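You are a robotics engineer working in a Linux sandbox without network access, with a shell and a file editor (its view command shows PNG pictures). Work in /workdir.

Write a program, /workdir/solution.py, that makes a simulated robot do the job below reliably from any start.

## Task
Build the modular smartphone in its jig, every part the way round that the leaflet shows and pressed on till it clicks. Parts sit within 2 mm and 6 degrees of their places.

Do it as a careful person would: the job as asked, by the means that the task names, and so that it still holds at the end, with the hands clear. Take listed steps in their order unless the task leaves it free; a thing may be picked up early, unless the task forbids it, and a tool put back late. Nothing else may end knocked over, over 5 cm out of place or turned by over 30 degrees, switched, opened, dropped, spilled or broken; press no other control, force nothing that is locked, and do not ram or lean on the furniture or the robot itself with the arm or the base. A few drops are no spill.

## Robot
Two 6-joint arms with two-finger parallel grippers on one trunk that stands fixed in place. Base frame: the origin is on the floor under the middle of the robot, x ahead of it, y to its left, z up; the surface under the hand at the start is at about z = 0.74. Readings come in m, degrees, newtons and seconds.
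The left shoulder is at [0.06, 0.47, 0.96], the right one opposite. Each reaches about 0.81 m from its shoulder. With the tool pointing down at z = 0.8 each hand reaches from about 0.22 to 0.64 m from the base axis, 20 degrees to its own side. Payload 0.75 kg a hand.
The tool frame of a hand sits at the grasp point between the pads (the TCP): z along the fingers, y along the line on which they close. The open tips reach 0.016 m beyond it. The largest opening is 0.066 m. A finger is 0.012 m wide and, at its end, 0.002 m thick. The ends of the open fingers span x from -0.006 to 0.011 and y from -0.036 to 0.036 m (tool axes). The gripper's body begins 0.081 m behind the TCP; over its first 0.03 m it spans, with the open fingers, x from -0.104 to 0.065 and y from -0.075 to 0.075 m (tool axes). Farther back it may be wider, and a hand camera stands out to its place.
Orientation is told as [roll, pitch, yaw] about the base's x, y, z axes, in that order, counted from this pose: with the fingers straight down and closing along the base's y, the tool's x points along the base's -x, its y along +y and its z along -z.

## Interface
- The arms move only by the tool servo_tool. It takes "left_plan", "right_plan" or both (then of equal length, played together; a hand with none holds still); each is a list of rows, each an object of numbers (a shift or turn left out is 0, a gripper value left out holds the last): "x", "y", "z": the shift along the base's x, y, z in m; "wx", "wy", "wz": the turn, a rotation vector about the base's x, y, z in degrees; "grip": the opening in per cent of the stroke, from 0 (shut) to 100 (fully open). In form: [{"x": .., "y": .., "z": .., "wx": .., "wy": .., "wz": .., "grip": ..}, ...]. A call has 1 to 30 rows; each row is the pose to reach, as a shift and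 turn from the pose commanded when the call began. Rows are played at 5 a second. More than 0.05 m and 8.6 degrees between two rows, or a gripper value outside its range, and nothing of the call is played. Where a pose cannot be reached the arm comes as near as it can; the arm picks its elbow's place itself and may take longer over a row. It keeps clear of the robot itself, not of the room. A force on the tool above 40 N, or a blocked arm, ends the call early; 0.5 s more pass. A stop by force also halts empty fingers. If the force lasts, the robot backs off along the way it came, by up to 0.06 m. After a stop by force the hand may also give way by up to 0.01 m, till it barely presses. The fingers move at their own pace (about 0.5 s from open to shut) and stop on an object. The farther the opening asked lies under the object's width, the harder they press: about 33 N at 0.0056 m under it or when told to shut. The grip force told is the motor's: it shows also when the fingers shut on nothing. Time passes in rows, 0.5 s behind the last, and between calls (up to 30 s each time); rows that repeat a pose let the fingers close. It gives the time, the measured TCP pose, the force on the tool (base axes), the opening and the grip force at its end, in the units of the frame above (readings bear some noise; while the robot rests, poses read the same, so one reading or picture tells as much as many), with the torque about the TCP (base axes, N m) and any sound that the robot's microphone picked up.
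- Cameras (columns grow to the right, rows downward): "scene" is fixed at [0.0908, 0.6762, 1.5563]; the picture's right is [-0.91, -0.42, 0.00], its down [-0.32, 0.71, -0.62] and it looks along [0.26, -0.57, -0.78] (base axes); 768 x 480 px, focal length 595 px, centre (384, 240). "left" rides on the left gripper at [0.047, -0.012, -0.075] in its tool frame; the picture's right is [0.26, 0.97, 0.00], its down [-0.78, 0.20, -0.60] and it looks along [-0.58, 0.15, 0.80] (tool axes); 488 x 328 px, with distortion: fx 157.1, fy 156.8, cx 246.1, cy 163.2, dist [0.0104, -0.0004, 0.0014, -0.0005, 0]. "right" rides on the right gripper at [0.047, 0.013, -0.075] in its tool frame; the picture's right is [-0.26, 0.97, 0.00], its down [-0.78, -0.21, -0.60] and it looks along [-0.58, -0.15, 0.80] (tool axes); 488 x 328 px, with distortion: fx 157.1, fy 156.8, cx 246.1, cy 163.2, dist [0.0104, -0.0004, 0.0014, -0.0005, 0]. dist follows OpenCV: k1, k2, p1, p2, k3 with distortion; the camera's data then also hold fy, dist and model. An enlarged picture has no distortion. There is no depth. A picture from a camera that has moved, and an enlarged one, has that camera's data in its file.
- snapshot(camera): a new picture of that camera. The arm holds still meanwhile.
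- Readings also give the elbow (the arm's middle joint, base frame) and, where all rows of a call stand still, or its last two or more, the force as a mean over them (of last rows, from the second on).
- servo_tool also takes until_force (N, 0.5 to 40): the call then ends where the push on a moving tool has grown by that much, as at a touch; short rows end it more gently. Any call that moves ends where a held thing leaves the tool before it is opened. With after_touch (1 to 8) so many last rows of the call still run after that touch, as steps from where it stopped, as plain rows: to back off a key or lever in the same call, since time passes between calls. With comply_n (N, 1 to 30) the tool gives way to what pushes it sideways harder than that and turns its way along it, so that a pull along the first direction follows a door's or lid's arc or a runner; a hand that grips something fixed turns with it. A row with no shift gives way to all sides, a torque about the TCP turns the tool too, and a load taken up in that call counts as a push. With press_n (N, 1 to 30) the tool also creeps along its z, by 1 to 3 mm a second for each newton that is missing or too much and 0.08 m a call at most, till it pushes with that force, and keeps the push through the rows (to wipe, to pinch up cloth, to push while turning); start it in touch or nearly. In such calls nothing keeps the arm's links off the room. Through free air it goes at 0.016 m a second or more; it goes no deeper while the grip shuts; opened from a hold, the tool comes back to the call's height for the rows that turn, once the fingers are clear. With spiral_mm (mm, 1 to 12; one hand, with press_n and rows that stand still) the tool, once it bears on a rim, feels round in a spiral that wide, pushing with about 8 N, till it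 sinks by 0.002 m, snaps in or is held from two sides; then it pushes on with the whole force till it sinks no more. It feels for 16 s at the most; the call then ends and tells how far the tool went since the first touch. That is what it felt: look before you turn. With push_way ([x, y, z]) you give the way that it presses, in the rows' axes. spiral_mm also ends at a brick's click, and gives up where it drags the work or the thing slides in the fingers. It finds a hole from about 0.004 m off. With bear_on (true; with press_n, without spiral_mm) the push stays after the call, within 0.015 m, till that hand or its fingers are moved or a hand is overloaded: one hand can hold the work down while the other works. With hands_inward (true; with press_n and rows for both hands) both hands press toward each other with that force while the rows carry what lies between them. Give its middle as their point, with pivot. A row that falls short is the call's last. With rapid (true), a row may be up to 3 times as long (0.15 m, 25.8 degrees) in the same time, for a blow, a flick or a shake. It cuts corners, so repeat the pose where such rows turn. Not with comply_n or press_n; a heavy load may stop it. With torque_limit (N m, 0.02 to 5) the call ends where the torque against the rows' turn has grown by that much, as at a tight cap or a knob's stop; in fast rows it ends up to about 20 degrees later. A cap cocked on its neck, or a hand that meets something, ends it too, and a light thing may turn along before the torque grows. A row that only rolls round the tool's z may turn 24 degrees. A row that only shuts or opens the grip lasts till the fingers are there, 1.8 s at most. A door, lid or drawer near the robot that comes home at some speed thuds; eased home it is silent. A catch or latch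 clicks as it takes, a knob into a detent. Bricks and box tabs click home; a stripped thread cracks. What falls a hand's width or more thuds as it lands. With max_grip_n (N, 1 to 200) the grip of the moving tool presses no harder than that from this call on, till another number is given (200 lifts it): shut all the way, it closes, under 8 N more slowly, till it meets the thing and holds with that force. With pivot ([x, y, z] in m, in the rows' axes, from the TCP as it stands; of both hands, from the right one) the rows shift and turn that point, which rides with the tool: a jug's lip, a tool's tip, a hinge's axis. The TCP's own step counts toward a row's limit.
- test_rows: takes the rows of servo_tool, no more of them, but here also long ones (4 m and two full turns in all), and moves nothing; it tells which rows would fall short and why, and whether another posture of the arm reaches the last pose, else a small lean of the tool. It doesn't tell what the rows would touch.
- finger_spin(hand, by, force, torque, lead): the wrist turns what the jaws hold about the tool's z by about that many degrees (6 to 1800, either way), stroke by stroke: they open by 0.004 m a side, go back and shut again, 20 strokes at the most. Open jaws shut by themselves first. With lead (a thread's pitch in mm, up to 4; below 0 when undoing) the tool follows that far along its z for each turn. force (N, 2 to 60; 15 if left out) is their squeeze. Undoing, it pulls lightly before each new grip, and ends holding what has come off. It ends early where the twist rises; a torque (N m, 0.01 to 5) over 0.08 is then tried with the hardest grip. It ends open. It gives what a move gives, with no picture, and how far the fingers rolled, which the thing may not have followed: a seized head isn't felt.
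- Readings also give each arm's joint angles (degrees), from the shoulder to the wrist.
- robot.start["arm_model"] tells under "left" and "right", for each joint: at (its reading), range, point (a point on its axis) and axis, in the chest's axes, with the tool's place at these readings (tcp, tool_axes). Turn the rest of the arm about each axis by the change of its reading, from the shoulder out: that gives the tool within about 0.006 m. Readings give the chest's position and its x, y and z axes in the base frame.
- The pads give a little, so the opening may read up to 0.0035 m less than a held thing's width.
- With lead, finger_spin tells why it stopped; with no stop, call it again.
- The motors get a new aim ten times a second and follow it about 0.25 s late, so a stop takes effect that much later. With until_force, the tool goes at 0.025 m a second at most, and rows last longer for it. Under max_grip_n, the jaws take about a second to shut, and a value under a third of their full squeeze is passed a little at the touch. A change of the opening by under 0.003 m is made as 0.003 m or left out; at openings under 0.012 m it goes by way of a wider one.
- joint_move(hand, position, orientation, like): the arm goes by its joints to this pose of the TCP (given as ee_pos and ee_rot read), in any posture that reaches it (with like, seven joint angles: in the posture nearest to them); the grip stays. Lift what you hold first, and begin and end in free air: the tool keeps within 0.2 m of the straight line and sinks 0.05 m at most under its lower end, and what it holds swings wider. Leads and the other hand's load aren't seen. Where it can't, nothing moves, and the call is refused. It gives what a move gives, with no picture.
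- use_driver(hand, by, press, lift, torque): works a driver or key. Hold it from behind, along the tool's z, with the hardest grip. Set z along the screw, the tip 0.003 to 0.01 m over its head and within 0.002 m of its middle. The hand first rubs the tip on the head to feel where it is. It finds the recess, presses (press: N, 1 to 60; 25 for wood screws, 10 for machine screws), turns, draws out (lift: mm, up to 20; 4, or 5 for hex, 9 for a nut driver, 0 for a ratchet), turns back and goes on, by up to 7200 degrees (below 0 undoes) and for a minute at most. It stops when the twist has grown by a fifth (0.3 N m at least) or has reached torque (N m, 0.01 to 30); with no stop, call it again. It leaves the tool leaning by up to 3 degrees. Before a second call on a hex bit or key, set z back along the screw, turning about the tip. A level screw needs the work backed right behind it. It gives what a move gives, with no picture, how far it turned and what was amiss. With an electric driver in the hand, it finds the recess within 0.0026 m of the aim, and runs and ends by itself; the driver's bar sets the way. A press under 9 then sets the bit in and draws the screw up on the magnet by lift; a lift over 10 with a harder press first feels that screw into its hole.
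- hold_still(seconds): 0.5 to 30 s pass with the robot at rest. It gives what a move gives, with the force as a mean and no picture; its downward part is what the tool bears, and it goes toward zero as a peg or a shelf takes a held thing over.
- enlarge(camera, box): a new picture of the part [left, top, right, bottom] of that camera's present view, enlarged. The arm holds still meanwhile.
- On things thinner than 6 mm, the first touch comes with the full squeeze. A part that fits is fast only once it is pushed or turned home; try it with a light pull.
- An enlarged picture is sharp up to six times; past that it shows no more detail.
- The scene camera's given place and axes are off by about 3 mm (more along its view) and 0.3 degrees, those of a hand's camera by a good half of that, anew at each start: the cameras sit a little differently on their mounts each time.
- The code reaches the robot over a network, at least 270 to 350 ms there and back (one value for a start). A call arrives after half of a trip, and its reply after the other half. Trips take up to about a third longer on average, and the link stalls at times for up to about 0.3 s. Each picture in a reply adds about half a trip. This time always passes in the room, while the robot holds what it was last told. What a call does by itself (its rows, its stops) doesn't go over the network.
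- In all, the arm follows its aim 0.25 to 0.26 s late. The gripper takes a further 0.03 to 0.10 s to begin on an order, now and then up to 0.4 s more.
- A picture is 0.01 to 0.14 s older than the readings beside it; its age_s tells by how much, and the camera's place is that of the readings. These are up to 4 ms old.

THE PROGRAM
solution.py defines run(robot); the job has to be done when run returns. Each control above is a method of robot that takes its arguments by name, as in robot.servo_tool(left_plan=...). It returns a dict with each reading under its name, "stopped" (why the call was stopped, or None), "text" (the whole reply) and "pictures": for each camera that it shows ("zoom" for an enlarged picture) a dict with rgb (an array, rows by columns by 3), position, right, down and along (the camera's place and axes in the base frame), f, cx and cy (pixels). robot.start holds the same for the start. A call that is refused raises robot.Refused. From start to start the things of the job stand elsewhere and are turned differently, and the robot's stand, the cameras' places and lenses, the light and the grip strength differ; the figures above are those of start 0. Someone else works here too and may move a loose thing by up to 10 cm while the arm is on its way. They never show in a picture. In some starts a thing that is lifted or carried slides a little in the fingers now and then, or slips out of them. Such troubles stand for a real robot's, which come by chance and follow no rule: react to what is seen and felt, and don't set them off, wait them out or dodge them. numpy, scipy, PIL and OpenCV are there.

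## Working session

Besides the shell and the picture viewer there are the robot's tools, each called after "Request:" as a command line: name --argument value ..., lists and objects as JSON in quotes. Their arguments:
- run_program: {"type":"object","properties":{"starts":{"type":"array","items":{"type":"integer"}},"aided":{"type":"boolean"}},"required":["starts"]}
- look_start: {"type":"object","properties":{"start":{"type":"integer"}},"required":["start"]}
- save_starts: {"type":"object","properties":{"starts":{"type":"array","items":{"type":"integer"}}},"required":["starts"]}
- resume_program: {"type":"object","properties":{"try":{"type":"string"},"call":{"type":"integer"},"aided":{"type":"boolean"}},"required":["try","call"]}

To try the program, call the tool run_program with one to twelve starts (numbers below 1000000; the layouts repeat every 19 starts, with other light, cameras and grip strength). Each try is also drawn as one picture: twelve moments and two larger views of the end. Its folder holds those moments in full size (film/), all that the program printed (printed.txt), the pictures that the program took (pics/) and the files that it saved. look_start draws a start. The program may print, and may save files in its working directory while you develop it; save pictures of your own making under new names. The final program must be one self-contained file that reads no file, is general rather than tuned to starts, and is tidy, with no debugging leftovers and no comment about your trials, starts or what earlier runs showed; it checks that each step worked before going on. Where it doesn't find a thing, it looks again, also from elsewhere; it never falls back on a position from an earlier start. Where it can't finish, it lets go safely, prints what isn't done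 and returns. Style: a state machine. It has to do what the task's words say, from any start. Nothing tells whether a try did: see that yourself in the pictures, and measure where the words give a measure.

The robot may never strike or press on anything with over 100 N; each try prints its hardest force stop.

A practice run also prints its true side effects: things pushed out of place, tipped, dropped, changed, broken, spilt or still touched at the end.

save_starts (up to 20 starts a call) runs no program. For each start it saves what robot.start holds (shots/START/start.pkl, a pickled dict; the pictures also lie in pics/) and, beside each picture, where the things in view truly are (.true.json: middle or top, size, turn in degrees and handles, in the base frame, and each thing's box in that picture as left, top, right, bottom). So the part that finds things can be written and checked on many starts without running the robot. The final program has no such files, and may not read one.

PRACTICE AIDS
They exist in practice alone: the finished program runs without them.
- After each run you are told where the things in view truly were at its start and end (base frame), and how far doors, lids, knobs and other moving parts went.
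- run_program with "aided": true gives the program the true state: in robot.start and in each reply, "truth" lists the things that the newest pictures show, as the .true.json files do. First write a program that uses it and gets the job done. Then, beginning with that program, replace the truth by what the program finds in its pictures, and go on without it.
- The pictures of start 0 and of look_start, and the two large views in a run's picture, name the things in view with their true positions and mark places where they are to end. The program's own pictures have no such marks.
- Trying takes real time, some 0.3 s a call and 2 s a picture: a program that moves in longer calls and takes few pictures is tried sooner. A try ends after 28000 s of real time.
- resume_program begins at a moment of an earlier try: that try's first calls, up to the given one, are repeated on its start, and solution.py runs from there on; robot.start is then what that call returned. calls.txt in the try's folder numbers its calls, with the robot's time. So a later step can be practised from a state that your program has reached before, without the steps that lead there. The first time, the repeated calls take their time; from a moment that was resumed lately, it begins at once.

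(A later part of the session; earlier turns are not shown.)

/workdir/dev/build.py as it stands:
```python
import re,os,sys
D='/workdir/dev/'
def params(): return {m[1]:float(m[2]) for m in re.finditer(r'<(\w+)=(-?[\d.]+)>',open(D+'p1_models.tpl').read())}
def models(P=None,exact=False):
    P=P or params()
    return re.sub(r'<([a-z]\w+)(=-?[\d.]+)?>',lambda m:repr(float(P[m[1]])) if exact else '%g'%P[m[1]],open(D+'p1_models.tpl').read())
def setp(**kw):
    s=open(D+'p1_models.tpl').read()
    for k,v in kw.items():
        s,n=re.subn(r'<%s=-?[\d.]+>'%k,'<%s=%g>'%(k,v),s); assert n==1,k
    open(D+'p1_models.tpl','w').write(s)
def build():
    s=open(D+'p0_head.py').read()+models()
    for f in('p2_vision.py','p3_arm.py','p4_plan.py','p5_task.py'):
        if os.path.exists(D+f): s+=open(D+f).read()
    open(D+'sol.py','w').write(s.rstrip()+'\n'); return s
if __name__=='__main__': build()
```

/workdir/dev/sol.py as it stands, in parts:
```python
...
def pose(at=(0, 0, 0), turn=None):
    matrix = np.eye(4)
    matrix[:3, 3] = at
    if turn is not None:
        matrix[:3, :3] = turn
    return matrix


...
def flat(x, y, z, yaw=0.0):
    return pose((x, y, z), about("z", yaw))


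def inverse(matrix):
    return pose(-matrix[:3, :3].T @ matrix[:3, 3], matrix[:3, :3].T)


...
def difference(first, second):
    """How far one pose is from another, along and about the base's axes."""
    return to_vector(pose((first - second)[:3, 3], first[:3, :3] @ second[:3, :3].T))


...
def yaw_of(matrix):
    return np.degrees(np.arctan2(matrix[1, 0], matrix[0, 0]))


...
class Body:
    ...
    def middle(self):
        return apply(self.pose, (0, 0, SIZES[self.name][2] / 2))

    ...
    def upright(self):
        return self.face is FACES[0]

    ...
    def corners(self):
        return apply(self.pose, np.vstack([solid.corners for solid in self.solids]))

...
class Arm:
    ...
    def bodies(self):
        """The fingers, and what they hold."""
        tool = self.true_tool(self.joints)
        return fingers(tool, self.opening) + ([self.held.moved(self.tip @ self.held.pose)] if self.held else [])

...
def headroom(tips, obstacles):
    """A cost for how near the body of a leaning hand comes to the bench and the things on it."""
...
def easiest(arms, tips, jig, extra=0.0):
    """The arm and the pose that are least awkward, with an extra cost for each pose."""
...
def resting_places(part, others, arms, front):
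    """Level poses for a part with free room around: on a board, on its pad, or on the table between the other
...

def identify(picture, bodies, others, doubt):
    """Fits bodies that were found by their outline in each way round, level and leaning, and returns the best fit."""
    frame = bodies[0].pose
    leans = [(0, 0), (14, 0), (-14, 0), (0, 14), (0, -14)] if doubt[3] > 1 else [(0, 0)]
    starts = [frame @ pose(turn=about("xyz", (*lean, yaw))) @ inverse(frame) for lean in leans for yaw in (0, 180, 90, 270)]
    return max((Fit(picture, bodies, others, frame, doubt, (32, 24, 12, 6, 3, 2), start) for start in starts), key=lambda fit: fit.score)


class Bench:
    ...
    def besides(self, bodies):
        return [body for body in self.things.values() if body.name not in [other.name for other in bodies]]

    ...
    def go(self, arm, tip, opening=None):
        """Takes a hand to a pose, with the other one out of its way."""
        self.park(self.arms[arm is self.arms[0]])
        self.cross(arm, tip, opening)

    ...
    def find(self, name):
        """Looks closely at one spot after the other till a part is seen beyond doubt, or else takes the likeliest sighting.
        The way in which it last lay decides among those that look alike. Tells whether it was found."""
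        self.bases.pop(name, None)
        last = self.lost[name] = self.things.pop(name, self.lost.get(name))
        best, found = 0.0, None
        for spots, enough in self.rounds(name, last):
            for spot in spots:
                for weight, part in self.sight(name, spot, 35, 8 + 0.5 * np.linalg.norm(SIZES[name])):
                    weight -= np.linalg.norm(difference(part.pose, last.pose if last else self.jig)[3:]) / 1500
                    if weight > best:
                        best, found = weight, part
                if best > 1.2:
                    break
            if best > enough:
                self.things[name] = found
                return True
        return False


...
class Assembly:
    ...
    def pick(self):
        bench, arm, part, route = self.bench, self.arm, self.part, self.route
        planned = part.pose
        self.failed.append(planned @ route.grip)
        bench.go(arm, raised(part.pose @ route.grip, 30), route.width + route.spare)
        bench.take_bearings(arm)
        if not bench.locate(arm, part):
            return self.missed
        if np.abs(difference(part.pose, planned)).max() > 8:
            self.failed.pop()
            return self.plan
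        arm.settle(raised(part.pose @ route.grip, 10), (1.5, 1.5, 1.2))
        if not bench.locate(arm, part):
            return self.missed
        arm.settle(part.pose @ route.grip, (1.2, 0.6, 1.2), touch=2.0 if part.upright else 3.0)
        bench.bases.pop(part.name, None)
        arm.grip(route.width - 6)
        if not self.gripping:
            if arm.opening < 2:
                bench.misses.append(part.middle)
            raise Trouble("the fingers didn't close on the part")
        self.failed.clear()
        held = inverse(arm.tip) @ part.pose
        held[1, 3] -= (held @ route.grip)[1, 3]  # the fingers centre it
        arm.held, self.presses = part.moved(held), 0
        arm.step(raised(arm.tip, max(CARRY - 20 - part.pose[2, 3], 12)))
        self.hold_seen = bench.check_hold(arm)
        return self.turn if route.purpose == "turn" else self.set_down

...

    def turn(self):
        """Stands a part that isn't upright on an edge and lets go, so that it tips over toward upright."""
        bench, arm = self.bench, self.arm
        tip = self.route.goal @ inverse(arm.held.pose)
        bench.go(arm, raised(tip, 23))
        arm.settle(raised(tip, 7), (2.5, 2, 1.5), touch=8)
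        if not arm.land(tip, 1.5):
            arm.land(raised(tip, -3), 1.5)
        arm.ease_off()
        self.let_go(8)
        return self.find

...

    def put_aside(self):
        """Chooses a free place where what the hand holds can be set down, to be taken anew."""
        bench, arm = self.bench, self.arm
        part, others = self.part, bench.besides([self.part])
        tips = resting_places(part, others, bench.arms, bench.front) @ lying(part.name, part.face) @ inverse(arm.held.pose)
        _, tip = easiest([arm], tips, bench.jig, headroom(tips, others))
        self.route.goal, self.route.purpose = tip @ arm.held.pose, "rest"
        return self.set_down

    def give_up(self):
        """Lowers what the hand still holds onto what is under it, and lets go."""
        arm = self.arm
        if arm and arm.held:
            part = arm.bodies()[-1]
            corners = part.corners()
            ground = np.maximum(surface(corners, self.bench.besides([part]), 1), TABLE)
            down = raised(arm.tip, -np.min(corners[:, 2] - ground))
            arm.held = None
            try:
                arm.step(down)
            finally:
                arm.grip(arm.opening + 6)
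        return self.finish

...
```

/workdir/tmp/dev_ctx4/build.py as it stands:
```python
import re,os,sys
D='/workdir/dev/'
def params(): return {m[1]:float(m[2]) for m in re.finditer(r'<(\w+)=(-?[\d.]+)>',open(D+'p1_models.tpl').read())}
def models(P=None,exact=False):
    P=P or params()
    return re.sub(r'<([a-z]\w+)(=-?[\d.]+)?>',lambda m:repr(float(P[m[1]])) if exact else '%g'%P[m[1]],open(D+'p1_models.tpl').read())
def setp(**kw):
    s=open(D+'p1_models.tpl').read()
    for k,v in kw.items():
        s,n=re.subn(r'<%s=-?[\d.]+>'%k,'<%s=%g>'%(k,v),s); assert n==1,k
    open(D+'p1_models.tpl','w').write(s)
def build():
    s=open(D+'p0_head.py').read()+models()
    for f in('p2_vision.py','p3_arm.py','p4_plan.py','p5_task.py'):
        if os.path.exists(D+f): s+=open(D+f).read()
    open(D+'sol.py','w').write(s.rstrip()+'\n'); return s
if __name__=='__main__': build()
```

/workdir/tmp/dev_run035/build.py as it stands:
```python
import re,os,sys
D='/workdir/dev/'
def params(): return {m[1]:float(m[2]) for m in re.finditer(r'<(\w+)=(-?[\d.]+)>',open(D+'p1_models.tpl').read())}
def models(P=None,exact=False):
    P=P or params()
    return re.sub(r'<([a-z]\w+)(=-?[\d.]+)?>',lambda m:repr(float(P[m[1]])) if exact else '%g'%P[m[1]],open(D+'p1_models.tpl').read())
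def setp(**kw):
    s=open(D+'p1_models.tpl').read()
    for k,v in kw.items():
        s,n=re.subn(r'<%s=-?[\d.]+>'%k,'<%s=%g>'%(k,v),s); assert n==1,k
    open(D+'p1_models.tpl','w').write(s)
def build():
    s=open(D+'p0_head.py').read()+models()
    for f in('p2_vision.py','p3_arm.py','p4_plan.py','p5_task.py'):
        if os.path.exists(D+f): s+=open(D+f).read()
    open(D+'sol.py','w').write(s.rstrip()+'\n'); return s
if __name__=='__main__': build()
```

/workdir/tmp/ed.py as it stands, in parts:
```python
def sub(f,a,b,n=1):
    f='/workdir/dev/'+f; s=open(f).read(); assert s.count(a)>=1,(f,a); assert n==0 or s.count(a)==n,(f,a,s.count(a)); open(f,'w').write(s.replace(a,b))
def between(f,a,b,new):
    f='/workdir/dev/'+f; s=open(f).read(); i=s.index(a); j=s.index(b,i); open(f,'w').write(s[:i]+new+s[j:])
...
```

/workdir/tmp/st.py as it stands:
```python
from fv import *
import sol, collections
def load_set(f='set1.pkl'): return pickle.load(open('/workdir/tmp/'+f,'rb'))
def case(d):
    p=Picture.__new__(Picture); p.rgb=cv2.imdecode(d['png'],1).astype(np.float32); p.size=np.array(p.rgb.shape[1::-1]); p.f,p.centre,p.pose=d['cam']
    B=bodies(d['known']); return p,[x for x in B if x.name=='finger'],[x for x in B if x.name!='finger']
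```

```bash
cd /workdir; cat dev/p3_arm.py
```

```text
# -------------------------------------------------------------------- arms

UPPER_ARM, FOREARM, HAND = 305.9, 300.0, 199.7
STROKE = 66.0
TOUCH = 3.0  # N that tell that a hand bears on something
SHOULDER = np.eye(6)[1]
# For each joint, in degrees: how far its aim has to lead before it overcomes its friction,
# and how far it strays from move to move.
STICKING = np.array([0.22, 0.25, 0.4, 0.03, 0.03, 0.3])
STRAYING = np.array([0.12, 0.12, 0.2, 0.13, 0.22, 0.15])
STIFFNESS = np.radians([43, 265, 227, 78, 37, 10])  # N m to the degree
WEIGHTS = np.array([9.1, 4.7, 2.3])  # N at the elbow, the wrist and the tool that make the arm sag
# The outermost points of a wrist and a hand with open fingers, from the middle between its fingertips.
HAND_POINTS = np.array([(x, side * y, z) for side in (-1, 0, 1) for x, y, z in (
    (-104, 20, -108), (-85, 20, -106), (-66, 20, -104), (-28, 72, -95), (20, 72, -95), (60, 15, -91), (39, 20, -76),
    (-20, 58, -68), (19, 58, -75), (-18, 52, -50), (15, 54, -50), (30, 20, -140), (30, 20, -175))], float)


class Trouble(Exception):
    """A step didn't work."""


class Arm:
    """One arm with its hand and camera.

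    tip is the true pose of the middle between the fingertips' ends. It is reckoned from the readings,
    the joints' offsets that were learnt from pictures, and what the last picture left over.
    """

    def __init__(self, robot, side):
        self.robot, self.side = robot, side
        start = robot.start
        self.shoulder = 1000 * (start["chest position"] + np.array(start["arm_model"][side]["point"][1]) @ start["chest axes"])
        self.offsets, self.shift, self.turn = np.zeros(6), np.eye(4), np.eye(4)
        self.displacement, self.doubt = np.zeros(3), np.diag([1.5, 1.5, 1.5, 3, 3, 3, 5, 5, 5]) ** 2
        self.held, self.oriented = None, False
        self.clicks, self.pops = 0, []  # how often a catch was heard to take, and where the hand was when one let go
        self.keep_off = 20.0  # from the robot and the leaflet
        self.relax()
        self.tip_in_tool = pose((TIP_X, 0, TIP_Z))
        self.read(start)
        self.first_view = Picture(start["pictures"][side])
        self.mount = inverse(self.forward(self.joints)) @ self.first_view.pose

    def forward(self, joints):
        """The tool's pose for these angles: waist, shoulder, elbow, roll, pitch and twist."""
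        upper = about("ZY", joints[:2])
        fore = upper @ about("y", joints[2])
        hand = fore @ about("ZYZ", joints[3:])
        return pose(self.shoulder + UPPER_ARM * upper[:, 2] + FOREARM * fore[:, 2] + HAND * hand[:, 2], hand)

    def backward(self, tool):
        """The angles for a pose of the tool, or for each of a list of poses."""
        x, y, z = (tool[..., :3, 3] - HAND * tool[..., :3, 2] - self.shoulder).T
        elbow = np.arccos(np.clip((x * x + y * y + z * z - UPPER_ARM ** 2 - FOREARM ** 2) / (2 * UPPER_ARM * FOREARM), -1, 1))
        lift = np.arctan2(np.hypot(x, y), z) - np.arctan2(FOREARM * np.sin(elbow), UPPER_ARM + FOREARM * np.cos(elbow))
        waist = np.arctan2(y, x)
        xs, ys, zs = (about("zy", -np.degrees([waist, lift + elbow]).T) @ tool[..., :3, :3]).T
        return np.degrees([waist, lift, elbow, np.arctan2(zs[1], zs[0]), np.arccos(zs[2]), np.arctan2(ys[2], -xs[2])]).T

    def true_tool(self, joints):
        return self.shift @ self.forward(joints + self.offsets) @ self.turn

    def joints_for(self, tip):
        return self.backward(inverse(self.shift) @ tip @ inverse(self.turn @ self.tip_in_tool)) - self.offsets

    @property
    def tip(self):
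        return self.tip_at(self.joints)

    @property
    def view(self):
        return self.first_view.moved(self.true_tool(self.joints) @ self.mount)

    def bodies(self):
        """The fingers, and what they hold."""
        tool = self.true_tool(self.joints)
        return fingers(tool, self.opening) + ([self.held.moved(self.tip @ self.held.pose)] if self.held else [])

    def photo(self, points):
        return enlarge(self.robot, self.side, self.view, points)

    def learn(self, tool, doubt):
        """Takes in where a picture shows the tool to be, with that doubt along and about the base's axes."""
        def miss(errors):
            return difference(pose(errors[6:]) @ self.forward(self.joints + errors[:6]), tool)
        errors = before = np.r_[self.offsets, self.displacement]
        for _ in range(3):
            slopes = np.transpose([miss(errors + step) - miss(errors - step) for step in 0.5 * np.eye(9)])
            gain = self.doubt @ slopes.T @ np.linalg.inv(slopes @ self.doubt @ slopes.T + np.diag(doubt) ** 2)
            errors = before - gain @ (miss(errors) + slopes @ (before - errors))
        self.doubt = self.doubt - gain @ slopes @ self.doubt + 0.001 * np.eye(9)
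        self.offsets, self.displacement, self.oriented = errors[:6], errors[6:], True
        model = self.forward(self.joints + self.offsets)
        self.shift, self.turn = pose((tool - model)[:3, 3]), pose(turn=model[:3, :3].T @ tool[:3, :3])

    def calibrate(self):
        """Finds the open fingertips in the camera's picture."""
        tool = self.true_tool(self.joints)
        picture = self.photo(apply(tool, [(x, y, TIP_Z) for x in (-12, 12) for y in (-42, 42)]))
        starts = [tool @ pose((x, y, 0)) @ inverse(tool) for x in (0, -3, 3) for y in (0, -3, 3)]
        fits = [Fit(picture, self.bodies(), [], self.tip, (3, 3, 3, 0.05, 0.05, 0.05), (20, 12, 6, 3, 2), start) for start in starts]
        fit = max(fits, key=lambda fit: fit.score)
        if fit.score > 0.68:
            self.mount = inverse(fit.motion @ tool) @ picture.pose
        return fit.score > 0.68

    def tip_at(self, joints):
        return self.true_tool(joints) @ self.tip_in_tool

    def miss(self, tip):
        return difference(self.tip, tip)

    def levers(self, joints):
        """How the fingertips move along and about the base's axes for a degree of each joint."""
        return np.transpose([difference(self.tip_at(joints + step), self.tip_at(joints - step)) for step in 0.5 * np.eye(6)])

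    def leaning(self, force):
        """How far the joints' aims have to lead for the fingertips to push down with this force."""
        return -np.degrees(force * self.levers(self.joints)[2]) / 1000 / STIFFNESS

    def command_for(self, joints):
        """The pose to be commanded for the sagging arm to rest at these angles."""
        def energy(angles):
            tool = self.forward(angles)
            return WEIGHTS @ (UPPER_ARM * np.cos(np.radians(angles[1])), tool[2, 3] - HAND * tool[2, 2], tool[2, 3]) / 1000
        torques = np.degrees([energy(joints + step) - energy(joints - step) for step in 0.5 * np.eye(6)])
        return self.forward(joints + torques / STIFFNESS)

    def sticking(self, joints):
        """The shoulder sticks the more, the farther the arm reaches out."""
        return self.friction + SHOULDER * np.linalg.norm((self.forward(joints)[:3, 3] - self.shoulder)[:2]) / 1000

    def read(self, reply):
        side = self.side
        turn = about("xyz", reply[side + "_ee_rot"]) @ np.diag([-1.0, 1.0, -1.0])
        self.joints = self.backward(pose(1000 * np.array(reply[side + "_ee_pos"]), turn))
        self.force = np.array(reply.get(side + "_mean force", reply[side + "_wrist_force"]))
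        self.opening = 1000 * reply[side + "_grip_width"]
        self.squeezing = reply[side + "_grasp_force"] > 3 and self.opening > 2
        heard = "".join(line for line in reply["text"].splitlines() if line.startswith("heard"))
        self.clicks += heard.count("snap") + heard.count("click")
        self.pops += [self.tip[:3, 3]] * heard.count("pop")

    def play(self, aims, opening=None):
        """Leads the joints' aim through these angles, a row for each, or more where the step is long."""
        played = [self.joints + self.lead]
        for joints in aims:
            step = np.linalg.norm(difference(self.forward(joints), self.forward(played[-1])).reshape(2, 3), axis=1)
            played += list(np.linspace(played[-1], joints, 2 + int(np.max(step / (40, 7))))[1:])
        grip = {} if opening is None else {"grip": float(np.clip(100 * opening / STROKE, 0, 100))}
        for first in range(0, len(played) - 1, 30):
            start, *tools = [self.command_for(joints) for joints in played[first:first + 31]]
            steps = [(difference(tool, start) / (1000, 1000, 1000, 1, 1, 1)).round(6).tolist() for tool in tools]
            rows = [dict(zip(("x", "y", "z", "wx", "wy", "wz"), step), **grip) for step in steps]
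            reply = self.robot.servo_tool(**{self.side + "_plan": rows})
            self.read(reply)
            self.keep_off += 5 * ("robot's body" in reply["text"])
            if reply["stopped"] or "out of reach" in reply["text"]:
                self.relax()
                raise Trouble(reply["stopped"] or "the arm falls short")
        self.lead = played[-1] - self.joints

    def relax(self):
        """Forgets what was learnt about the joints' aims and friction."""
        self.lead, self.friction = np.zeros(6), STICKING.copy()
        self.unsure = np.array([np.diag([1.0, 0.4 * band]) ** 2 for band in STICKING])

    def follow(self, path, ways, opening=None):
        """Moves through these angles in free air. Each joint is led by its friction in the way that it
        goes, and is left at rest in the end. Where the joints stop tells about their aims and friction."""
        travelled = np.abs(path[-1] - self.joints).max()
        aims = [joints + way * self.sticking(joints) for joints, way in zip([self.joints, *path], [ways[0], *ways])]
        self.play(aims + aims[-1:] * 2 + [path[-1]], opening)
        self.unsure += np.diag([0.03 + min(0.03 * travelled, 0.7), 0.01]) ** 2
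        slopes = np.c_[np.ones(6), ways[-1]]
        spread = np.einsum("jab,jb->ja", self.unsure, slopes)
        noise = STRAYING ** 2 + ((1 - np.abs(ways[-1])) * 2 * self.friction) ** 2
        gain = spread / (np.sum(spread * slopes, axis=1) + noise)[:, None]
        self.unsure -= gain[:, :, None] * spread[:, None, :]
        self.friction = np.clip(self.friction + gain[:, 1] * self.lead, 0, 3 * STICKING)
        self.lead = self.lead * (1 - gain[:, 0])

    def lowest(self, tip):
        """The height of the lowest point of the hand at that pose, or of what it holds."""
        return apply(tip, np.vstack([HAND_POINTS, self.held.corners() if self.held else np.zeros(3)]))[:, 2].min()

    def line(self, start, end):
        """Joint angles close together between these two. The wrist keeps over a straight line,
        and rises where the turning hand would dip."""
        first, last = self.forward(start), self.forward(end)
        heights = [self.lowest(self.tip_at(joints)) for joints in (start, end)]
        path = [start]
        for share in np.linspace(0, 1, 31)[1:]:
            blend = first + share * (last - first)
            tool = pose(blend[:3, 3] - HAND * blend[:3, 2] + HAND * unit(blend[:3, 2]), np.c_[blend[:3, :2], unit(blend[:3, 2])])
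            joints = np.r_[self.backward(tool)[:5], start[5] + share * (end[5] - start[5])]
            dip = np.interp(share, (0, 1), heights) - self.lowest(self.tip_at(joints))
            path.append(self.backward(raised(self.forward(joints), max(dip, 0))))

    def travel(self, *tips, opening=None):
        """Goes through these poses on straight lines."""
        path, ways = [self.joints], []
        for tip in tips:
            line = self.line(path[-1], self.joints_for(tip))
            tools = [self.forward(joints) for joints in line]
            steps = np.array([difference(a, b) for a, b in zip(tools, tools[1:])]).reshape(-1, 2, 3)
            rows = np.r_[0, np.cumsum((np.linalg.norm(steps, axis=2) / (20, 6)).max(1))]
            marks = np.linspace(0, rows[-1], int(rows[-1]) + 2)
            leg = np.transpose([np.interp(marks, rows, angles) for angles in line.T])
            path += list(leg[1:])
            ways += list(np.clip(np.diff(leg, axis=0) / 0.08, -1, 1))
        self.follow(path[1:], ways, opening)

    def nearest(self, tip, slack):
        """The joint angles for a short move. Waist, elbow and twist stick, so they stay where they
        are nearly right, and the wrist makes up for it."""
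        joints = self.joints_for(tip)
        free = np.abs(joints - self.joints) >= slack * np.array([0.25, 0, 0.6, 0, 0, 0.5])
        joints = np.where(free, joints, self.joints)
        weights = np.array([1, 1, 1, 0.05, 0.05, 0.3])
        wanted = weights * difference(tip, self.tip_at(joints))
        joints[free] += np.linalg.lstsq(weights[:, None] * self.levers(joints)[:, free], wanted, rcond=None)[0]
        return joints

    def step(self, tip, slack=1.0):
        """A short, slow move."""
        joints = self.nearest(tip, slack)
        rows = 1 + int(np.linalg.norm(self.miss(tip)[:3]) / 2.5)
        self.follow(np.linspace(self.joints, joints, rows + 1)[1:], [np.clip((joints - self.joints) / 0.08, -1, 1)] * rows)

    def settle(self, tip, tolerance, touch=0.0):
        """Short moves till the fingertips are within tolerance of that pose: sideways, upright and in degrees.
        It will also do if they bear on something up to touch mm above it."""
        for attempt in range(20):
            miss, allowed = self.miss(tip), np.array(tolerance)[[0, 0, 1, 2, 2, 2]] * (1 + attempt / 15)
            if np.all(np.abs(miss) <= allowed):
                return
            if self.force[2] > 5 and 0 < miss[2] < touch and np.all(np.abs(np.delete(miss / allowed, 2)) < 2):
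                return self.relax()
            if self.force[2] > 8 and attempt:
                break
            self.step(tip)
        self.relax()
        raise Trouble("the hand doesn't come to its place")

    def land(self, tip, slack):
        """Sinks from a little above, by the shoulder alone, till the fingertips or what they hold bear at
        about that pose. Tells whether they do."""
        joints = self.nearest(tip, slack)
        sticking, poised = self.sticking(joints), np.where(SHOULDER, self.joints, joints)
        aims = [poised + np.clip((joints - self.joints) / 0.08, -1, 1) * sticking * (1 - SHOULDER)] * 2 + [poised + SHOULDER * sticking]
        for beyond in (2, 4.5, 7):
            end = joints + SHOULDER * (sticking + self.leaning(2.5) - beyond / self.levers(joints)[2, 1])
            self.play(aims + list(np.linspace(aims[-1], end, 6)[1:]) + [end] * 2)
            if self.force[2] > TOUCH or self.miss(tip)[2] < -2:
                break
            aims = [end]
        return self.force[2] > TOUCH

    def landings(self, target, slack, tries):
        """Lands at the pose that target() gives, and as long as the caller asks for more, lifts and lands
        again, aiming off by what the landings missed so far."""
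        missed = np.zeros(3)
        for attempt in range(tries):
            aim = pose(-missed / (attempt + 2)) @ target()
            self.land(aim, slack)
            missed[:2] += np.clip(self.miss(aim)[:2], -2, 2)
            yield attempt
            self.step(raised(target(), max(self.miss(target())[2], 0) + 4))

    def bears_at(self, height):
        """A picture tells least well how far off the held part is. Corrects that by the height at which it is
        known to bear, and tells whether it was about there."""
        part = self.bodies()[-1].pose
        ray, below = part[:3, 3] - self.view.pose[:3, 3], height - part[2, 3]
        self.held.pose = inverse(self.tip) @ pose(0.6 * np.clip(below, -2.5, 2.5) * ray / ray[2]) @ part
        return abs(below) < 2

    def press(self, forces):
        """Pushes down with one force after the other till something clicks or the fingertips slide, and eases off."""
        joints, start, clicks, lean = self.joints, self.tip, self.clicks, self.leaning(1.0)
        poised = joints + SHOULDER * self.sticking(joints)
        for low, high in zip([4, *forces], forces):
            self.play([poised + force * lean for force in [*np.linspace(low, high, 4), high, high]])
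            if self.clicks > clicks or self.force[2] > 31 or np.hypot(*self.miss(start)[:2]) > 1.8:
                break
        self.play([poised + share * high * lean for share in (0.6, 0.3, 0)] + [self.joints] * 2)

    def ease_off(self):
        self.play([self.joints] * 2)

    def grip(self, opening):
        self.play([self.joints + self.lead] * 3, opening)
```

```bash
cd /workdir/tmp; python - <<'E'
from ed import *
sub(T,'''                    weight -= np.linalg.norm(difference(part.pose, last.pose if last else self.jig)[3:]) / 1500
''','''                    weight += expectation(part, last) if last else 0
''')
sub(T,'''        The way in which it last lay decides among those that look alike. Tells whether it was found."""''','''        Tells whether it was found."""''')
sub(T,'''def identify(picture''','''def expectation(part, last):
    """What the way in which a part last lay adds to the evidence for a sighting. It is likely
    to be near there and turned alike, and it doesn't tip over against its lean."""
    shift, turn = np.linalg.norm((part.middle - last.middle)[:2]), np.linalg.norm(difference(part.pose, last.pose)[3:])
    return 0.5 * np.exp(-(shift / 15) ** 2) - turn / 1500 - 0.8 * max(-part.pose[:2, 2] @ last.pose[:2, 2], 0)


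def identify(picture''')
between(T,'    def put_aside(self):','    def give_up(self):','''    def put_aside(self):
        """Chooses a free place where what the hand holds can be let go as it leans now, to be taken anew."""
        bench, arm = self.bench, self.arm
        part, others = arm.bodies()[-1], bench.besides([self.part])
        stance = inverse(flat(*part.middle[:2], part.corners()[:, 2].min(), yaw_of(part.footing))) @ part.pose
        tips = resting_places(part, others, bench.arms, bench.front) @ stance @ inverse(arm.held.pose)
        self.route.goal = easiest([arm], tips, bench.jig, headroom(tips, others))[1] @ arm.held.pose
        return self.lay_down

''')
sub(T,'return self.turn if route.purpose == "turn" else self.set_down','return self.lay_down if route.purpose == "turn" else self.set_down')
sub(T,'''    def turn(self):
        """Stands a part that isn't upright on an edge and lets go, so that it tips over toward upright."""''','''    def lay_down(self):
        """Lowers a part till it bears, and lets go. One that wasn't upright stands on an edge then, and tips over toward upright."""''')
E
cd ..; python dev/build.py; sed -n 95,160p dev/p1_models.tpl | head -5; grep -n "class Body" -A48 dev/p1_models.tpl; cat tmp/gs.py tmp/gr.py tmp/pl.py; cat tmp/flip.py; cat dev/dbg.py
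```

```text
                   disc(<knox=6>, 0, <knod=34>, <knob=14.5>, <knot=21>, BLACK), disc(<knox>, 0, 24, <sheh>, <knob>, BLACK, vague=True),
                   disc(<knox>, 0, 31.5, <knot>, 22, BLACK),
                   *fence(<bfx=-52>, <bfy=22>, 40, 20, <sheh>, <sheh> + <bfh=1.5>, ORANGE, vague=True),
                   disc(<ho1x=-62>, <hoy=22>, <hol1=11.7>, <sheh>, <sheh> + 0.05, (100, 100, 100)), disc(<ho2x=-42>, <hoy>, <hol2=8.7>, <sheh>, <sheh> + 0.05, (100, 100, 100))],
    "lens bezel": [block(0, 0, 40, 20, 0, <bezh=3.73>, BLACK, <bezr=1.02>),
182:class Body:
183-    def __init__(self, name, at, solids=None):
184-        self.name, self.pose, self.solids = name, at, solids or SHAPES[name]
185-
186-    def moved(self, at):
187-        return Body(self.name, at, self.solids)
188-
189-    @property
190-    def middle(self):
191-        return apply(self.pose, (0, 0, SIZES[self.name][2] / 2))
192-
193-    @property
194-    def face(self):
195-        return max(FACES, key=lambda face: face[2] @ self.pose[2, :3])
196-
197-    @property
198-    def upright(self):
199-        return self.face is FACES[0]
200-
201-    @property
202-    def footing(self):
203-        """The pose of the side on which a part lies."""
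204-        return self.pose @ inverse(lying(self.name, self.face))
205-
206-    def corners(self):
207-        return apply(self.pose, np.vstack([solid.corners for solid in self.solids]))
208-
209-    def around(self, margin):
210-        """The corners of a box that leaves margin mm around the body."""
211-        length, width, height = SIZES[self.name]
212-        return apply(self.pose, np.vstack([ring(0, 0, length + 2 * margin, width + 2 * margin, z) for z in (0, height)]))
213-
214-
215-def lying(name, turn):
216-    """The pose of a part that is turned like that and stands on the ground with its middle over the origin."""
217-    middle = turn @ (0, 0, SIZES[name][2] / 2)
218-    return pose((-middle[0], -middle[1], -Body(name, pose(turn=turn)).corners()[:, 2].min()), turn)
219-
220-
221-def distance(points, bodies):
222-    """About how far each point is from the nearest of these bodies; below zero inside one."""
223-    nearest = np.full(points.shape[:-1], np.inf)
224-    for body in bodies:
225-        local = apply(inverse(body.pose), points)
226-        for solid in body.solids:
227-            nearest = np.minimum(nearest, (local @ solid.planes[:, :3].T + solid.planes[:, 3]).max(-1))
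228-    return nearest
229-
230-
# gs.py kind half: full sightings on the set
from gt import *
kind=sys.argv[1]; D=[(i,d) for i,d in enumerate(load_set(os.environ.get('SET','set1.pkl'))) if d['kind']==kind][int(sys.argv[2])::2]; out=[]; t=time.time()
for i,d in D:
    p,h,o=case(d); m,span=look(d,p,o)
    if d['label']=='pos' and np.abs(d['centre']-m)[:2].max()>span-2: continue
    Z=sorted(sightings(p,d['name'],m,span,h,o),key=lambda s:-s[0])
    out.append((i,d['name'],d['label'],d['tilt'],[(e,tilt_of(q.pose),off(p,q,d['centre']),q.pose) for e,q in Z]))
pickle.dump(out,open(f'gs_{kind}{sys.argv[2]}.pkl','wb')); print('%.1f s each'%((time.time()-t)/len(out)))
import sys,pickle,numpy as np
np.set_printoptions(precision=2,suppress=True,linewidth=200)
R=sorted(sum([pickle.load(open(f'gs_{sys.argv[1]}{k}.pkl','rb')) for k in (0,1)],[]),key=lambda r:r[0])
good=[];neg=[]
for i,name,label,tilt,Z in R:
    if not Z: continue
    e,t,o,_=Z[0]; tol=8+8*(name in('battery','back shell','flex strip'))
    if label=='neg': neg.append((round(float(e),2),i,name[:4])); continue
    if o<tol and (abs(t-tilt)<20 or sys.argv[1]=='wide'): good.append((round(float(e),2),i,name[:4],tilt))
    else: print(i,name,tilt,' '.join('%.2f/%.0f/%.0f'%z[:3] for z in Z[:4]))
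print('good',len(good),'of',sum(r[2]=='pos' for r in R),sorted(good)[:14]); print('neg',len(neg),sorted(neg)[::-1][:14])
import sys; sys.path.insert(0,'dev')
from v import *
LL=pickle.load(open('tmp/layouts.pkl','rb'))
class R: start=pickle.load(open('shots/0/start.pkl','rb'))
arms=[Arm(R,'left'),Arm(R,'right')]
a=arms[0]; assert np.allclose(a.backward(a.forward(a.joints)),a.joints) and np.allclose(a.backward(np.array([a.forward(a.joints)]*2))[1],a.joints)
def tilt(T): return np.degrees(np.arccos(-T[2,2]))
print('   '+' '.join(n[:8].ljust(8) for n in SEATS))
for s in map(int,sys.argv[1:]) if sys.argv[1:] else LL:
    W={n:Body(n,p) for n,p in LL[s].items()}; jig=W['jig'].pose; row=[]; t=time.time()
    for n in SEATS:
        seat=jig@pose(SEATS[n]); txt=''
        for k in range(4):
            try: r=Route(W[n],seat,[b for m,b in W.items() if m!=n],arms,jig,jig[0,3]-236,[])
            except Trouble: txt+='XX'; break
            txt+='%s%d'%(r.arm.side[0].upper(),tilt(r.grip)+.5)+("x" if abs(r.grip[0,1])>.7 else "y")+("o" if n not in("back shell","socket board") and np.hypot(*r.grip[:2,3])>2.6 else "")
            if k==0: c=r.cost
            W[n].pose=r.goal
            if r.purpose=='seat': break
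            txt+='(%d,%d,%d)'%tuple(r.goal[:3,3]-(0,0,740))
        W[n].pose=seat; row.append((txt+('!%d'%c if c>8 else '')).ljust(4))
    print('%2d'%s,' '.join(row),'%.0fs'%(time.time()-t),flush=True)
import sys; sys.path.insert(0,'/workdir/dev')
import dbg, sol, pickle, os
from sol import *
from dbg import say
def run(robot): dbg.harness(robot,sol,body)
def leaning(point,az,tilt,half): return pose(point,about('z',az)@about('y',tilt)@about('z',half)@FINGERS_DOWN)
seed=int(os.getcwd().split('start')[-1].split('_')[0]); rng=np.random.default_rng(seed)
DONE=set()
def body(robot):
    orig=Assembly.set_down
    def set_down(A):
        b,arm,name=A.bench,A.arm,A.to_do[0]
        if name in DONE or name in('battery','back shell') or (list(SEATS).index(name)+seed)%2: return orig(A)
        DONE.add(name); allb=b.besides([A.part])
        for k in range(600):
            s=rng.uniform(.2,1); p=(1-s)*arm.tip[:3,3]+s*A.route.goal[:3,3]; p[2]=TABLE
            dj=distance(p+UP,[b.things['jig']])
            if k<300 and p[0]<300: continue
            tips=np.array([leaning(p+(62+20*(dj<60)+(25 if name=='flex strip' else 0))*UP,az,rng.uniform(70,88),180) for az in range(0,360,15)])
            c=strain(arm,tips,b.jig)+headroom(tips,allb)
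            if c.min()<27: break
        else: return orig(A)
        tip=tips[c.argmin()]; say('FLIP',name,p)
        arm.travel(raised(arm.tip,110)); b.park(b.arms[arm is b.arms[0]]); arm.travel(raised(tip,70),tip)
        A.part.pose=pose(arm.bodies()[-1].pose[:3,3])@pose(turn=A.part.pose[:3,:3]); arm.held=None; arm.grip(A.route.width+15); arm.travel(raised(arm.tip,80))
        return A.find
    Assembly.set_down=set_down
    Assembly(robot).run()
"""development harness: logs calls, fits and states"""
import sys; sys.path.insert(0,'/workdir/dev')
import numpy as np, pickle, os, time, cv2, traceback, functools
np.set_printoptions(precision=2,suppress=True,linewidth=200)
CAP=2600
class Cap(BaseException): pass
class Logged:
    def __init__(s,robot): s._r=robot; s.start=robot.start; s.Refused=robot.Refused; s.log=[]; s.n=0; s.last=robot.start; s.truth=None
    def __getattr__(s,name):
        f=getattr(s._r,name)
        def call(**k):
            if s.n>=CAP: say('== cap [] @%d'%s.n); raise Cap()
            s.n+=1; r=f(**k)
            s.log.append((s.n,name,k,{a:b for a,b in r.items() if a not in('pictures',)}))
            if 'time' in r: s.last=r
            if r.get('truth'): s.truth=r['truth']
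            extra=[l for l in r['text'].split('\n') if l.startswith(('heard','stopped','Stopped')) or 'out of reach' in l]
            if extra or r.get('stopped'): say('   !!',s.n,r.get('stopped'),extra)
            return r
        return call
import io
STATES={}
class P(pickle.Pickler):
    def persistent_id(s,o):
        if isinstance(o,Logged): return ('robot',0)
        if isinstance(o,np.ndarray) and o.ndim==3 and o.size>1e5: return ('rgb',0)
        if isinstance(o,list):
            import sol
            for k,v in sol.SHAPES.items():
                if v is o: return ('shape',k)
def dumps(o):
    f=io.BytesIO(); P(f).dump(o); return f.getvalue()
def loads(b,robot):
    import sol
    class U(pickle.Unpickler):
        def persistent_load(s,k): return robot if k[0]=='robot' else sol.SHAPES[k[1]] if k[0]=='shape' else None
    return U(io.BytesIO(b)).load()
def resume(robot,run,n,name):
    import glob
    A=loads(pickle.load(open(sorted(glob.glob(f'/workdir/runs/{run}*/states.pkl'))[0],'rb'))[n,name],robot); robot.n=n
    for o,d in [(A,dict(presses=0,failed=[],hold_seen=True)),(A.bench,dict(misses=[],lost={},hints=[]))]+[(a,dict(pops=[],keep_off=20.,squeezing=False)) for a in A.bench.arms]:
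        for k,v in d.items(): o.__dict__.setdefault(k,v)
    A.survey=getattr(A,name); return A
FITS=[]; PICS=[]; LOG=sys.stdout
def say(*a): print(*a,file=LOG,flush=True)
def patch(sol,robot):
    init=sol.Fit.__init__
    def new(self,picture,bodies,others,frame,doubt,reaches,start=np.eye(4)):
        init(self,picture,bodies,others,frame,doubt,reaches,start)
        if not PICS or PICS[-1][0] is not picture.rgb:
            if PICS: PICS[-1][0]=None
            PICS.append([picture.rgb,cv2.imencode('.png',picture.rgb.astype(np.uint8))[1]])
        lite=lambda B:[(x.name,x.pose,x.solids is sol.FINGERS[1]) for x in B]
        FITS.append(dict(n=robot.n,pic=len(PICS)-1,cam=(picture.f,picture.centre,picture.pose),bodies=lite(bodies),others=lite(others),frame=frame,doubt=doubt,reaches=reaches,start=start,motion=self.motion,score=self.score,found=self.found))
        say('      fit#%d @%d'%(len(FITS)-1,robot.n),bodies[0].name,'%.2f'%self.score,sol.to_vector(sol.inverse(frame)@self.motion@frame))
    sol.Fit.__init__=new
    def wrap(cls,name,after):
        f=getattr(cls,name)
        @functools.wraps(f)
        def g(self,*a,**k):
            n=robot.n
            try: return f(self,*a,**k)
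            finally: after(self,name,robot.n-n,*a)
        setattr(cls,name,g)
    def moved(arm,name,calls,*a):
        tips=[x for x in a if isinstance(x,np.ndarray) and x.shape==(4,4)]
        say('    %s %s @%d (%d)'%(arm.side[0].upper(),name,robot.n,calls),arm.miss(tips[-1]) if tips else arm.tip[:3,3],'Fz %.1f open %.1f'%(arm.force[2],arm.opening),'r %.0f'%np.hypot(*(arm.tip[:3,3]-arm.shoulder)[:2]))
    for n in('travel','settle','land','press','grip','ease_off'): wrap(sol.Arm,n,moved)
    def state(name):
        f=getattr(sol.Assembly,name)
        @functools.wraps(f)
        def g(self):
            say('== %s %s @%d t=%.0f'%(name,self.to_do[:1],robot.n,robot.last['time']))
            self.__dict__.pop('survey',None)
            if name in('plan','set_down','press','find','recover'): STATES[robot.n,name]=dumps(self)
            try: r=f(self)
            except sol.Trouble as t: say('   TROUBLE',t); raise
            if name=='plan' and r==self.pick: say('   route',self.arm.side,'tilt %.0f'%(180-sol.tilt_of(self.part.pose@self.route.grip)),'width',self.route.width,'+',self.route.spare,'cost %.1f'%self.route.cost,self.route.purpose,'' if self.route.purpose=='seat' else '%s lean %.0f hand %.0f'%(self.route.goal[:3,3],sol.tilt_of(self.route.goal),180-sol.tilt_of(self.route.goal@self.route.grip)),'from',self.part.pose[:3,3],'yaw %.0f tilt %.0f'%(sol.yaw_of(self.part.pose),sol.tilt_of(self.part.pose)))
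            if name=='inspect' and self.to_do[0] in self.bench.things: say('   in seat',sol.to_vector(sol.inverse(self.bench.seat(self.to_do[0]))@self.part.pose))
            return r
        setattr(sol.Assembly,name,g)
    for n,f in list(vars(sol.Assembly).items()):
        if callable(f) and f.__code__.co_argcount==1 and not n.startswith('_') and n not in('run',): state(n)
def harness(robot,sol,body):
    global LOG
    LOG=open('log.txt','w')
    r=Logged(robot); patch(sol,r)
    try: body(r)
    except Cap: print('call cap reached')
    finally:
        LOG.flush(); pickle.dump(STATES,open('states.pkl','wb'))
        pickle.dump((robot.start,r.log),open('log.pkl','wb')); pickle.dump((FITS,[p[1] for p in PICS]),open('fits.pkl','wb'))
```

```bash
cd /workdir/tmp; (python gs.py close 0 > g0.txt 2>&1 &) ; sleep 4; python gs.py close 1 > g1.txt 2>&1; sleep 20; cat g0.txt g1.txt; python gr.py close
```

```text
3.4 s each
3.5 s each
1 battery 15 0.65/167/6 0.38/16/4 0.32/167/6 -0.49/146/13
2 battery 15 0.53/167/6 0.46/16/4 0.36/167/6 -0.35/13/7
14 battery 17 1.57/163/4 1.51/17/3 1.12/17/2 0.89/163/4
good 3 of 6 [(1.51, 16, 'batt', 17), (2.51, 28, 'logi', 0), (2.73, 22, 'batt', 10)]
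neg 2 [(-0.63, 15, 'batt'), (-1.25, 0, 'batt')]
```

```bash
cd /workdir/tmp; cat gt.py; ls -la set*.pkl; python - <<'E'
from gt import *
from collections import Counter
for s in ('set1.pkl','set2.pkl'):
    D=load_set(s); print(s,Counter((d['kind'],d['label']) for d in D))
E
grep -n '"battery":' -A6 ../dev/p1_models.tpl
```

```text
# gt.py kind part(0/1) [NAME=value...]: rank of the true place among the guesses
import os; os.environ['OMP_NUM_THREADS']=os.environ['OPENBLAS_NUM_THREADS']='1'
from st import *
cv2.setNumThreads(1)
for a in [a for a in sys.argv[3:] if "=" in a]: k,v=a.split('='); setattr(sol,k,float(v))
kind=sys.argv[1]; D=[(i,d) for i,d in enumerate(load_set()) if d['kind']==kind and d['label']=='pos'][int(sys.argv[2])::2]
def look(d,p,o):
    if d['kind']=='wide':
        tip=np.mean([T[:3,3]+16*T[:3,2] for n,T,_ in d['known'] if n=='finger'],0); ax=[T[:3,2] for n,T,_ in d['known'] if n=='finger'][0]
        m=tip+ax*(750-tip[2])/ax[2]; return m,75
    ray=p.rays(p.size[None]/2.)[0]; place=p.pose[:3,3]+ray*(748-p.pose[2,3])/ray[2]
    if distance(place,[x for x in o if x.name=='jig'])<0: place=p.pose[:3,3]+ray*(762-p.pose[2,3])/ray[2]
    return place,8+.5*np.linalg.norm(SIZES[d['name']])
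def off(p,part,c):
    e=p.pose[:3,3]; r=part.middle-e; return np.linalg.norm((e+r*(c[2]-e[2])/r[2]-c)[:2])
if __name__=='__main__':
  R=[];t=time.time()
  for i,d in D:
    p,h,o=case(d); m,span=look(d,p,o)
    if np.abs(d['centre']-m)[:2].max()>span-2: continue
    G=[(0,q) for q in guesses(p,d["name"],m,span,h+o)]; tol=4+.08*SIZES[d['name']].max()
    ok=[off(p,q,d['centre'])<tol for s,q in G]; places=[]
    for (s,q),k in zip(G,ok):
        if k: break
        if all(np.linalg.norm(q.middle-x)>10 for x in places): places.append(q.middle)
    R.append((i,len(places) if any(ok) else 99,G[ok.index(True)][0] if any(ok) else -9,G[ok.index(False)][0] if not all(ok) else -9))
    if R[-1][1]: print(i,d['run'][2:],d['n'],d['name'],d['tilt'],d['centre'].round(),'rank %d true %.2f false %.2f'%R[-1][1:])
  R=np.array(R); print(len(R),'first',np.sum(R[:,1]==0),'top3',np.sum(R[:,1]<3),'true',np.percentile(R[:,2],[5,10,25,50]),'false',np.percentile(R[:,3],[50,75,90,100]),'%.1f s each'%((time.time()-t)/len(R)))
-rw-r--r-- 1 agent agent   7865969 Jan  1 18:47 set1.pkl
-rw-r--r-- 1 agent agent 111372294 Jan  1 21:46 set2.pkl
68:    "battery": [block(0, 0, 56, 60, 0, <bath=5.61>, (42, 42, 48)),
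69-                block(<bandx=-24.56>, 0, <bandl=6.88>, <bandw=58.97>, <bath>, <bath> + 0.1, (190, 160, 40)),
70-                block(<barx=-3.84>, <bary=-19.37>, <barl=24.3>, <barw=9.27>, <bath>, <bath> + 0.1, WHITE)],
71-    "logic board": [block(0, 0, 24, 40, 0, <logh=3>, (35, 85, 58)),
72-                    block(<chipx=0>, <chipy=-7>, <chipl=12>, <chipl>, <logh>, <logh> + <chiph=0.2>, BLACK),
73-                    *fence(<shx=0>, <shy=-7>, 18, 22, <logh>, <logh> + <shfh=1.6>, STEEL, shiny=True),
74-                    *plug_socket(<lsx=4>, <lsy=13.8>, <logh>)],
--
107:    "battery": (0, 0), "logic board": (<p1x=-45>, <p1y=-10>), "silver camera": (<p2x=-62>, <p2y=22>), "gold camera": (<p3x=-42>, <p3y=22>),
108-    "earpiece": (<p4x=-66.5>, <p4y=-1>), "red camera": (<p5x=-66>, <p5y=-23>), "vibration module": (<p6x=63>, <p6y=-24>),
109-    "headphone module": (<p7x=62.5>, <p7y=24>), "socket board": (<p8x=63.5>, <p8y=0>), "card reader": (<p9x=42>, <p9y=20.5>), "speaker": (<pax=42>, <pay=-17>),
110-}
111-FLOOR_HEIGHT = <floorh=18>
112-
113-Traceback (most recent call last):
  File "<stdin>", line 1, in <module>
  File "/workdir/tmp/gt.py", line 6, in <module>
    kind=sys.argv[1]; D=[(i,d) for i,d in enumerate(load_set()) if d['kind']==kind and d['label']=='pos'][int(sys.argv[2])::2]
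         ~~~~~~~~^^^
IndexError: list index out of range
```

```bash
cd /workdir/tmp; cat gv.py; cat st.py | head -40; python - <<'E'
from st import *
from collections import Counter
for s in ('set1.pkl','set2.pkl'):
    D=load_set(s); print(s,Counter((d['kind'],d['label']) for d in D), Counter(d['run'] for d in D))
E
```

```text
# gv.py ids: picture with truth (magenta) and the best sightings
from gt import *
S=load_set(os.environ.get('SET','set1.pkl')); ims=[]
for i in map(int,sys.argv[3:]):
    d=S[i]; p,h,o=case(d); m,span=look(d,p,o); Z=sorted(sightings(p,d['name'],m,span,h,o),key=lambda s:-s[0])
    im=overlay(p,[Z[0][1]],h+o,z=1); u=p.project(d['centre'])[0]; cv2.circle(im,(int(u[0]),int(u[1])),3,(255,0,255),-1)
    cv2.putText(im,'%d %s t%d e%.2f t%.0f'%(i,d['name'][:6],d['tilt'],Z[0][0],tilt_of(Z[0][1].pose)),(4,16),0,.5,(255,0,255),2); ims.append(im)
    print(i,' '.join('%.2f/%.0f/%.0f'%(e,tilt_of(q.pose),off(p,q,d['centre'])) for e,q in Z[:7]))
tile(ims,3)
from fv import *
import sol, collections
def load_set(f='set1.pkl'): return pickle.load(open('/workdir/tmp/'+f,'rb'))
def case(d):
    p=Picture.__new__(Picture); p.rgb=cv2.imdecode(d['png'],1).astype(np.float32); p.size=np.array(p.rgb.shape[1::-1]); p.f,p.centre,p.pose=d['cam']
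    B=bodies(d['known']); return p,[x for x in B if x.name=='finger'],[x for x in B if x.name!='finger']
set1.pkl Counter({('pick', 'pos'): 12, ('close', 'pos'): 7, ('wide', 'pos'): 7, ('close', 'neg'): 2, ('wide', 'neg'): 1}) Counter({'034_start45': 15, '034_start44': 14})
set2.pkl Counter({('pick', 'pos'): 252, ('close', 'pos'): 124, ('wide', 'pos'): 119, ('close', 'neg'): 16, ('wide', 'neg'): 14, ('pick', 'neg'): 4}) Counter({'036_start44': 102, '036_start55': 89, '036_start53': 82, '036_start4': 70, '036_start13': 70, '036_start22': 52, '036_start6': 50, '036_start45': 14})
```

```bash
cd /workdir/tmp; python gv.py close 0 1 2 14 16 22 28
```

```text
1 0.65/167/6 0.38/16/4 0.32/167/6 -0.49/146/13 -0.55/11/6 -0.63/173/14 -0.65/170/11
2 0.53/167/6 0.46/16/4 0.36/167/6 -0.35/13/7 -0.53/11/6 -0.56/173/14 -0.65/170/11
14 1.57/163/4 1.51/17/3 1.12/17/2 0.89/163/4 0.88/163/4 0.85/163/5 0.71/163/6
16 1.51/17/3 1.14/163/10 0.93/163/4 0.91/163/4 0.86/18/5 0.84/163/4 0.60/18/15
22 2.73/11/0 2.21/170/0 1.63/180/8 1.21/170/1 0.75/179/8 0.38/168/2 0.36/168/2
28 2.51/0/0 2.51/0/0 1.39/178/0 1.03/179/0 0.74/0/0 0.67/178/2 0.67/178/2
```

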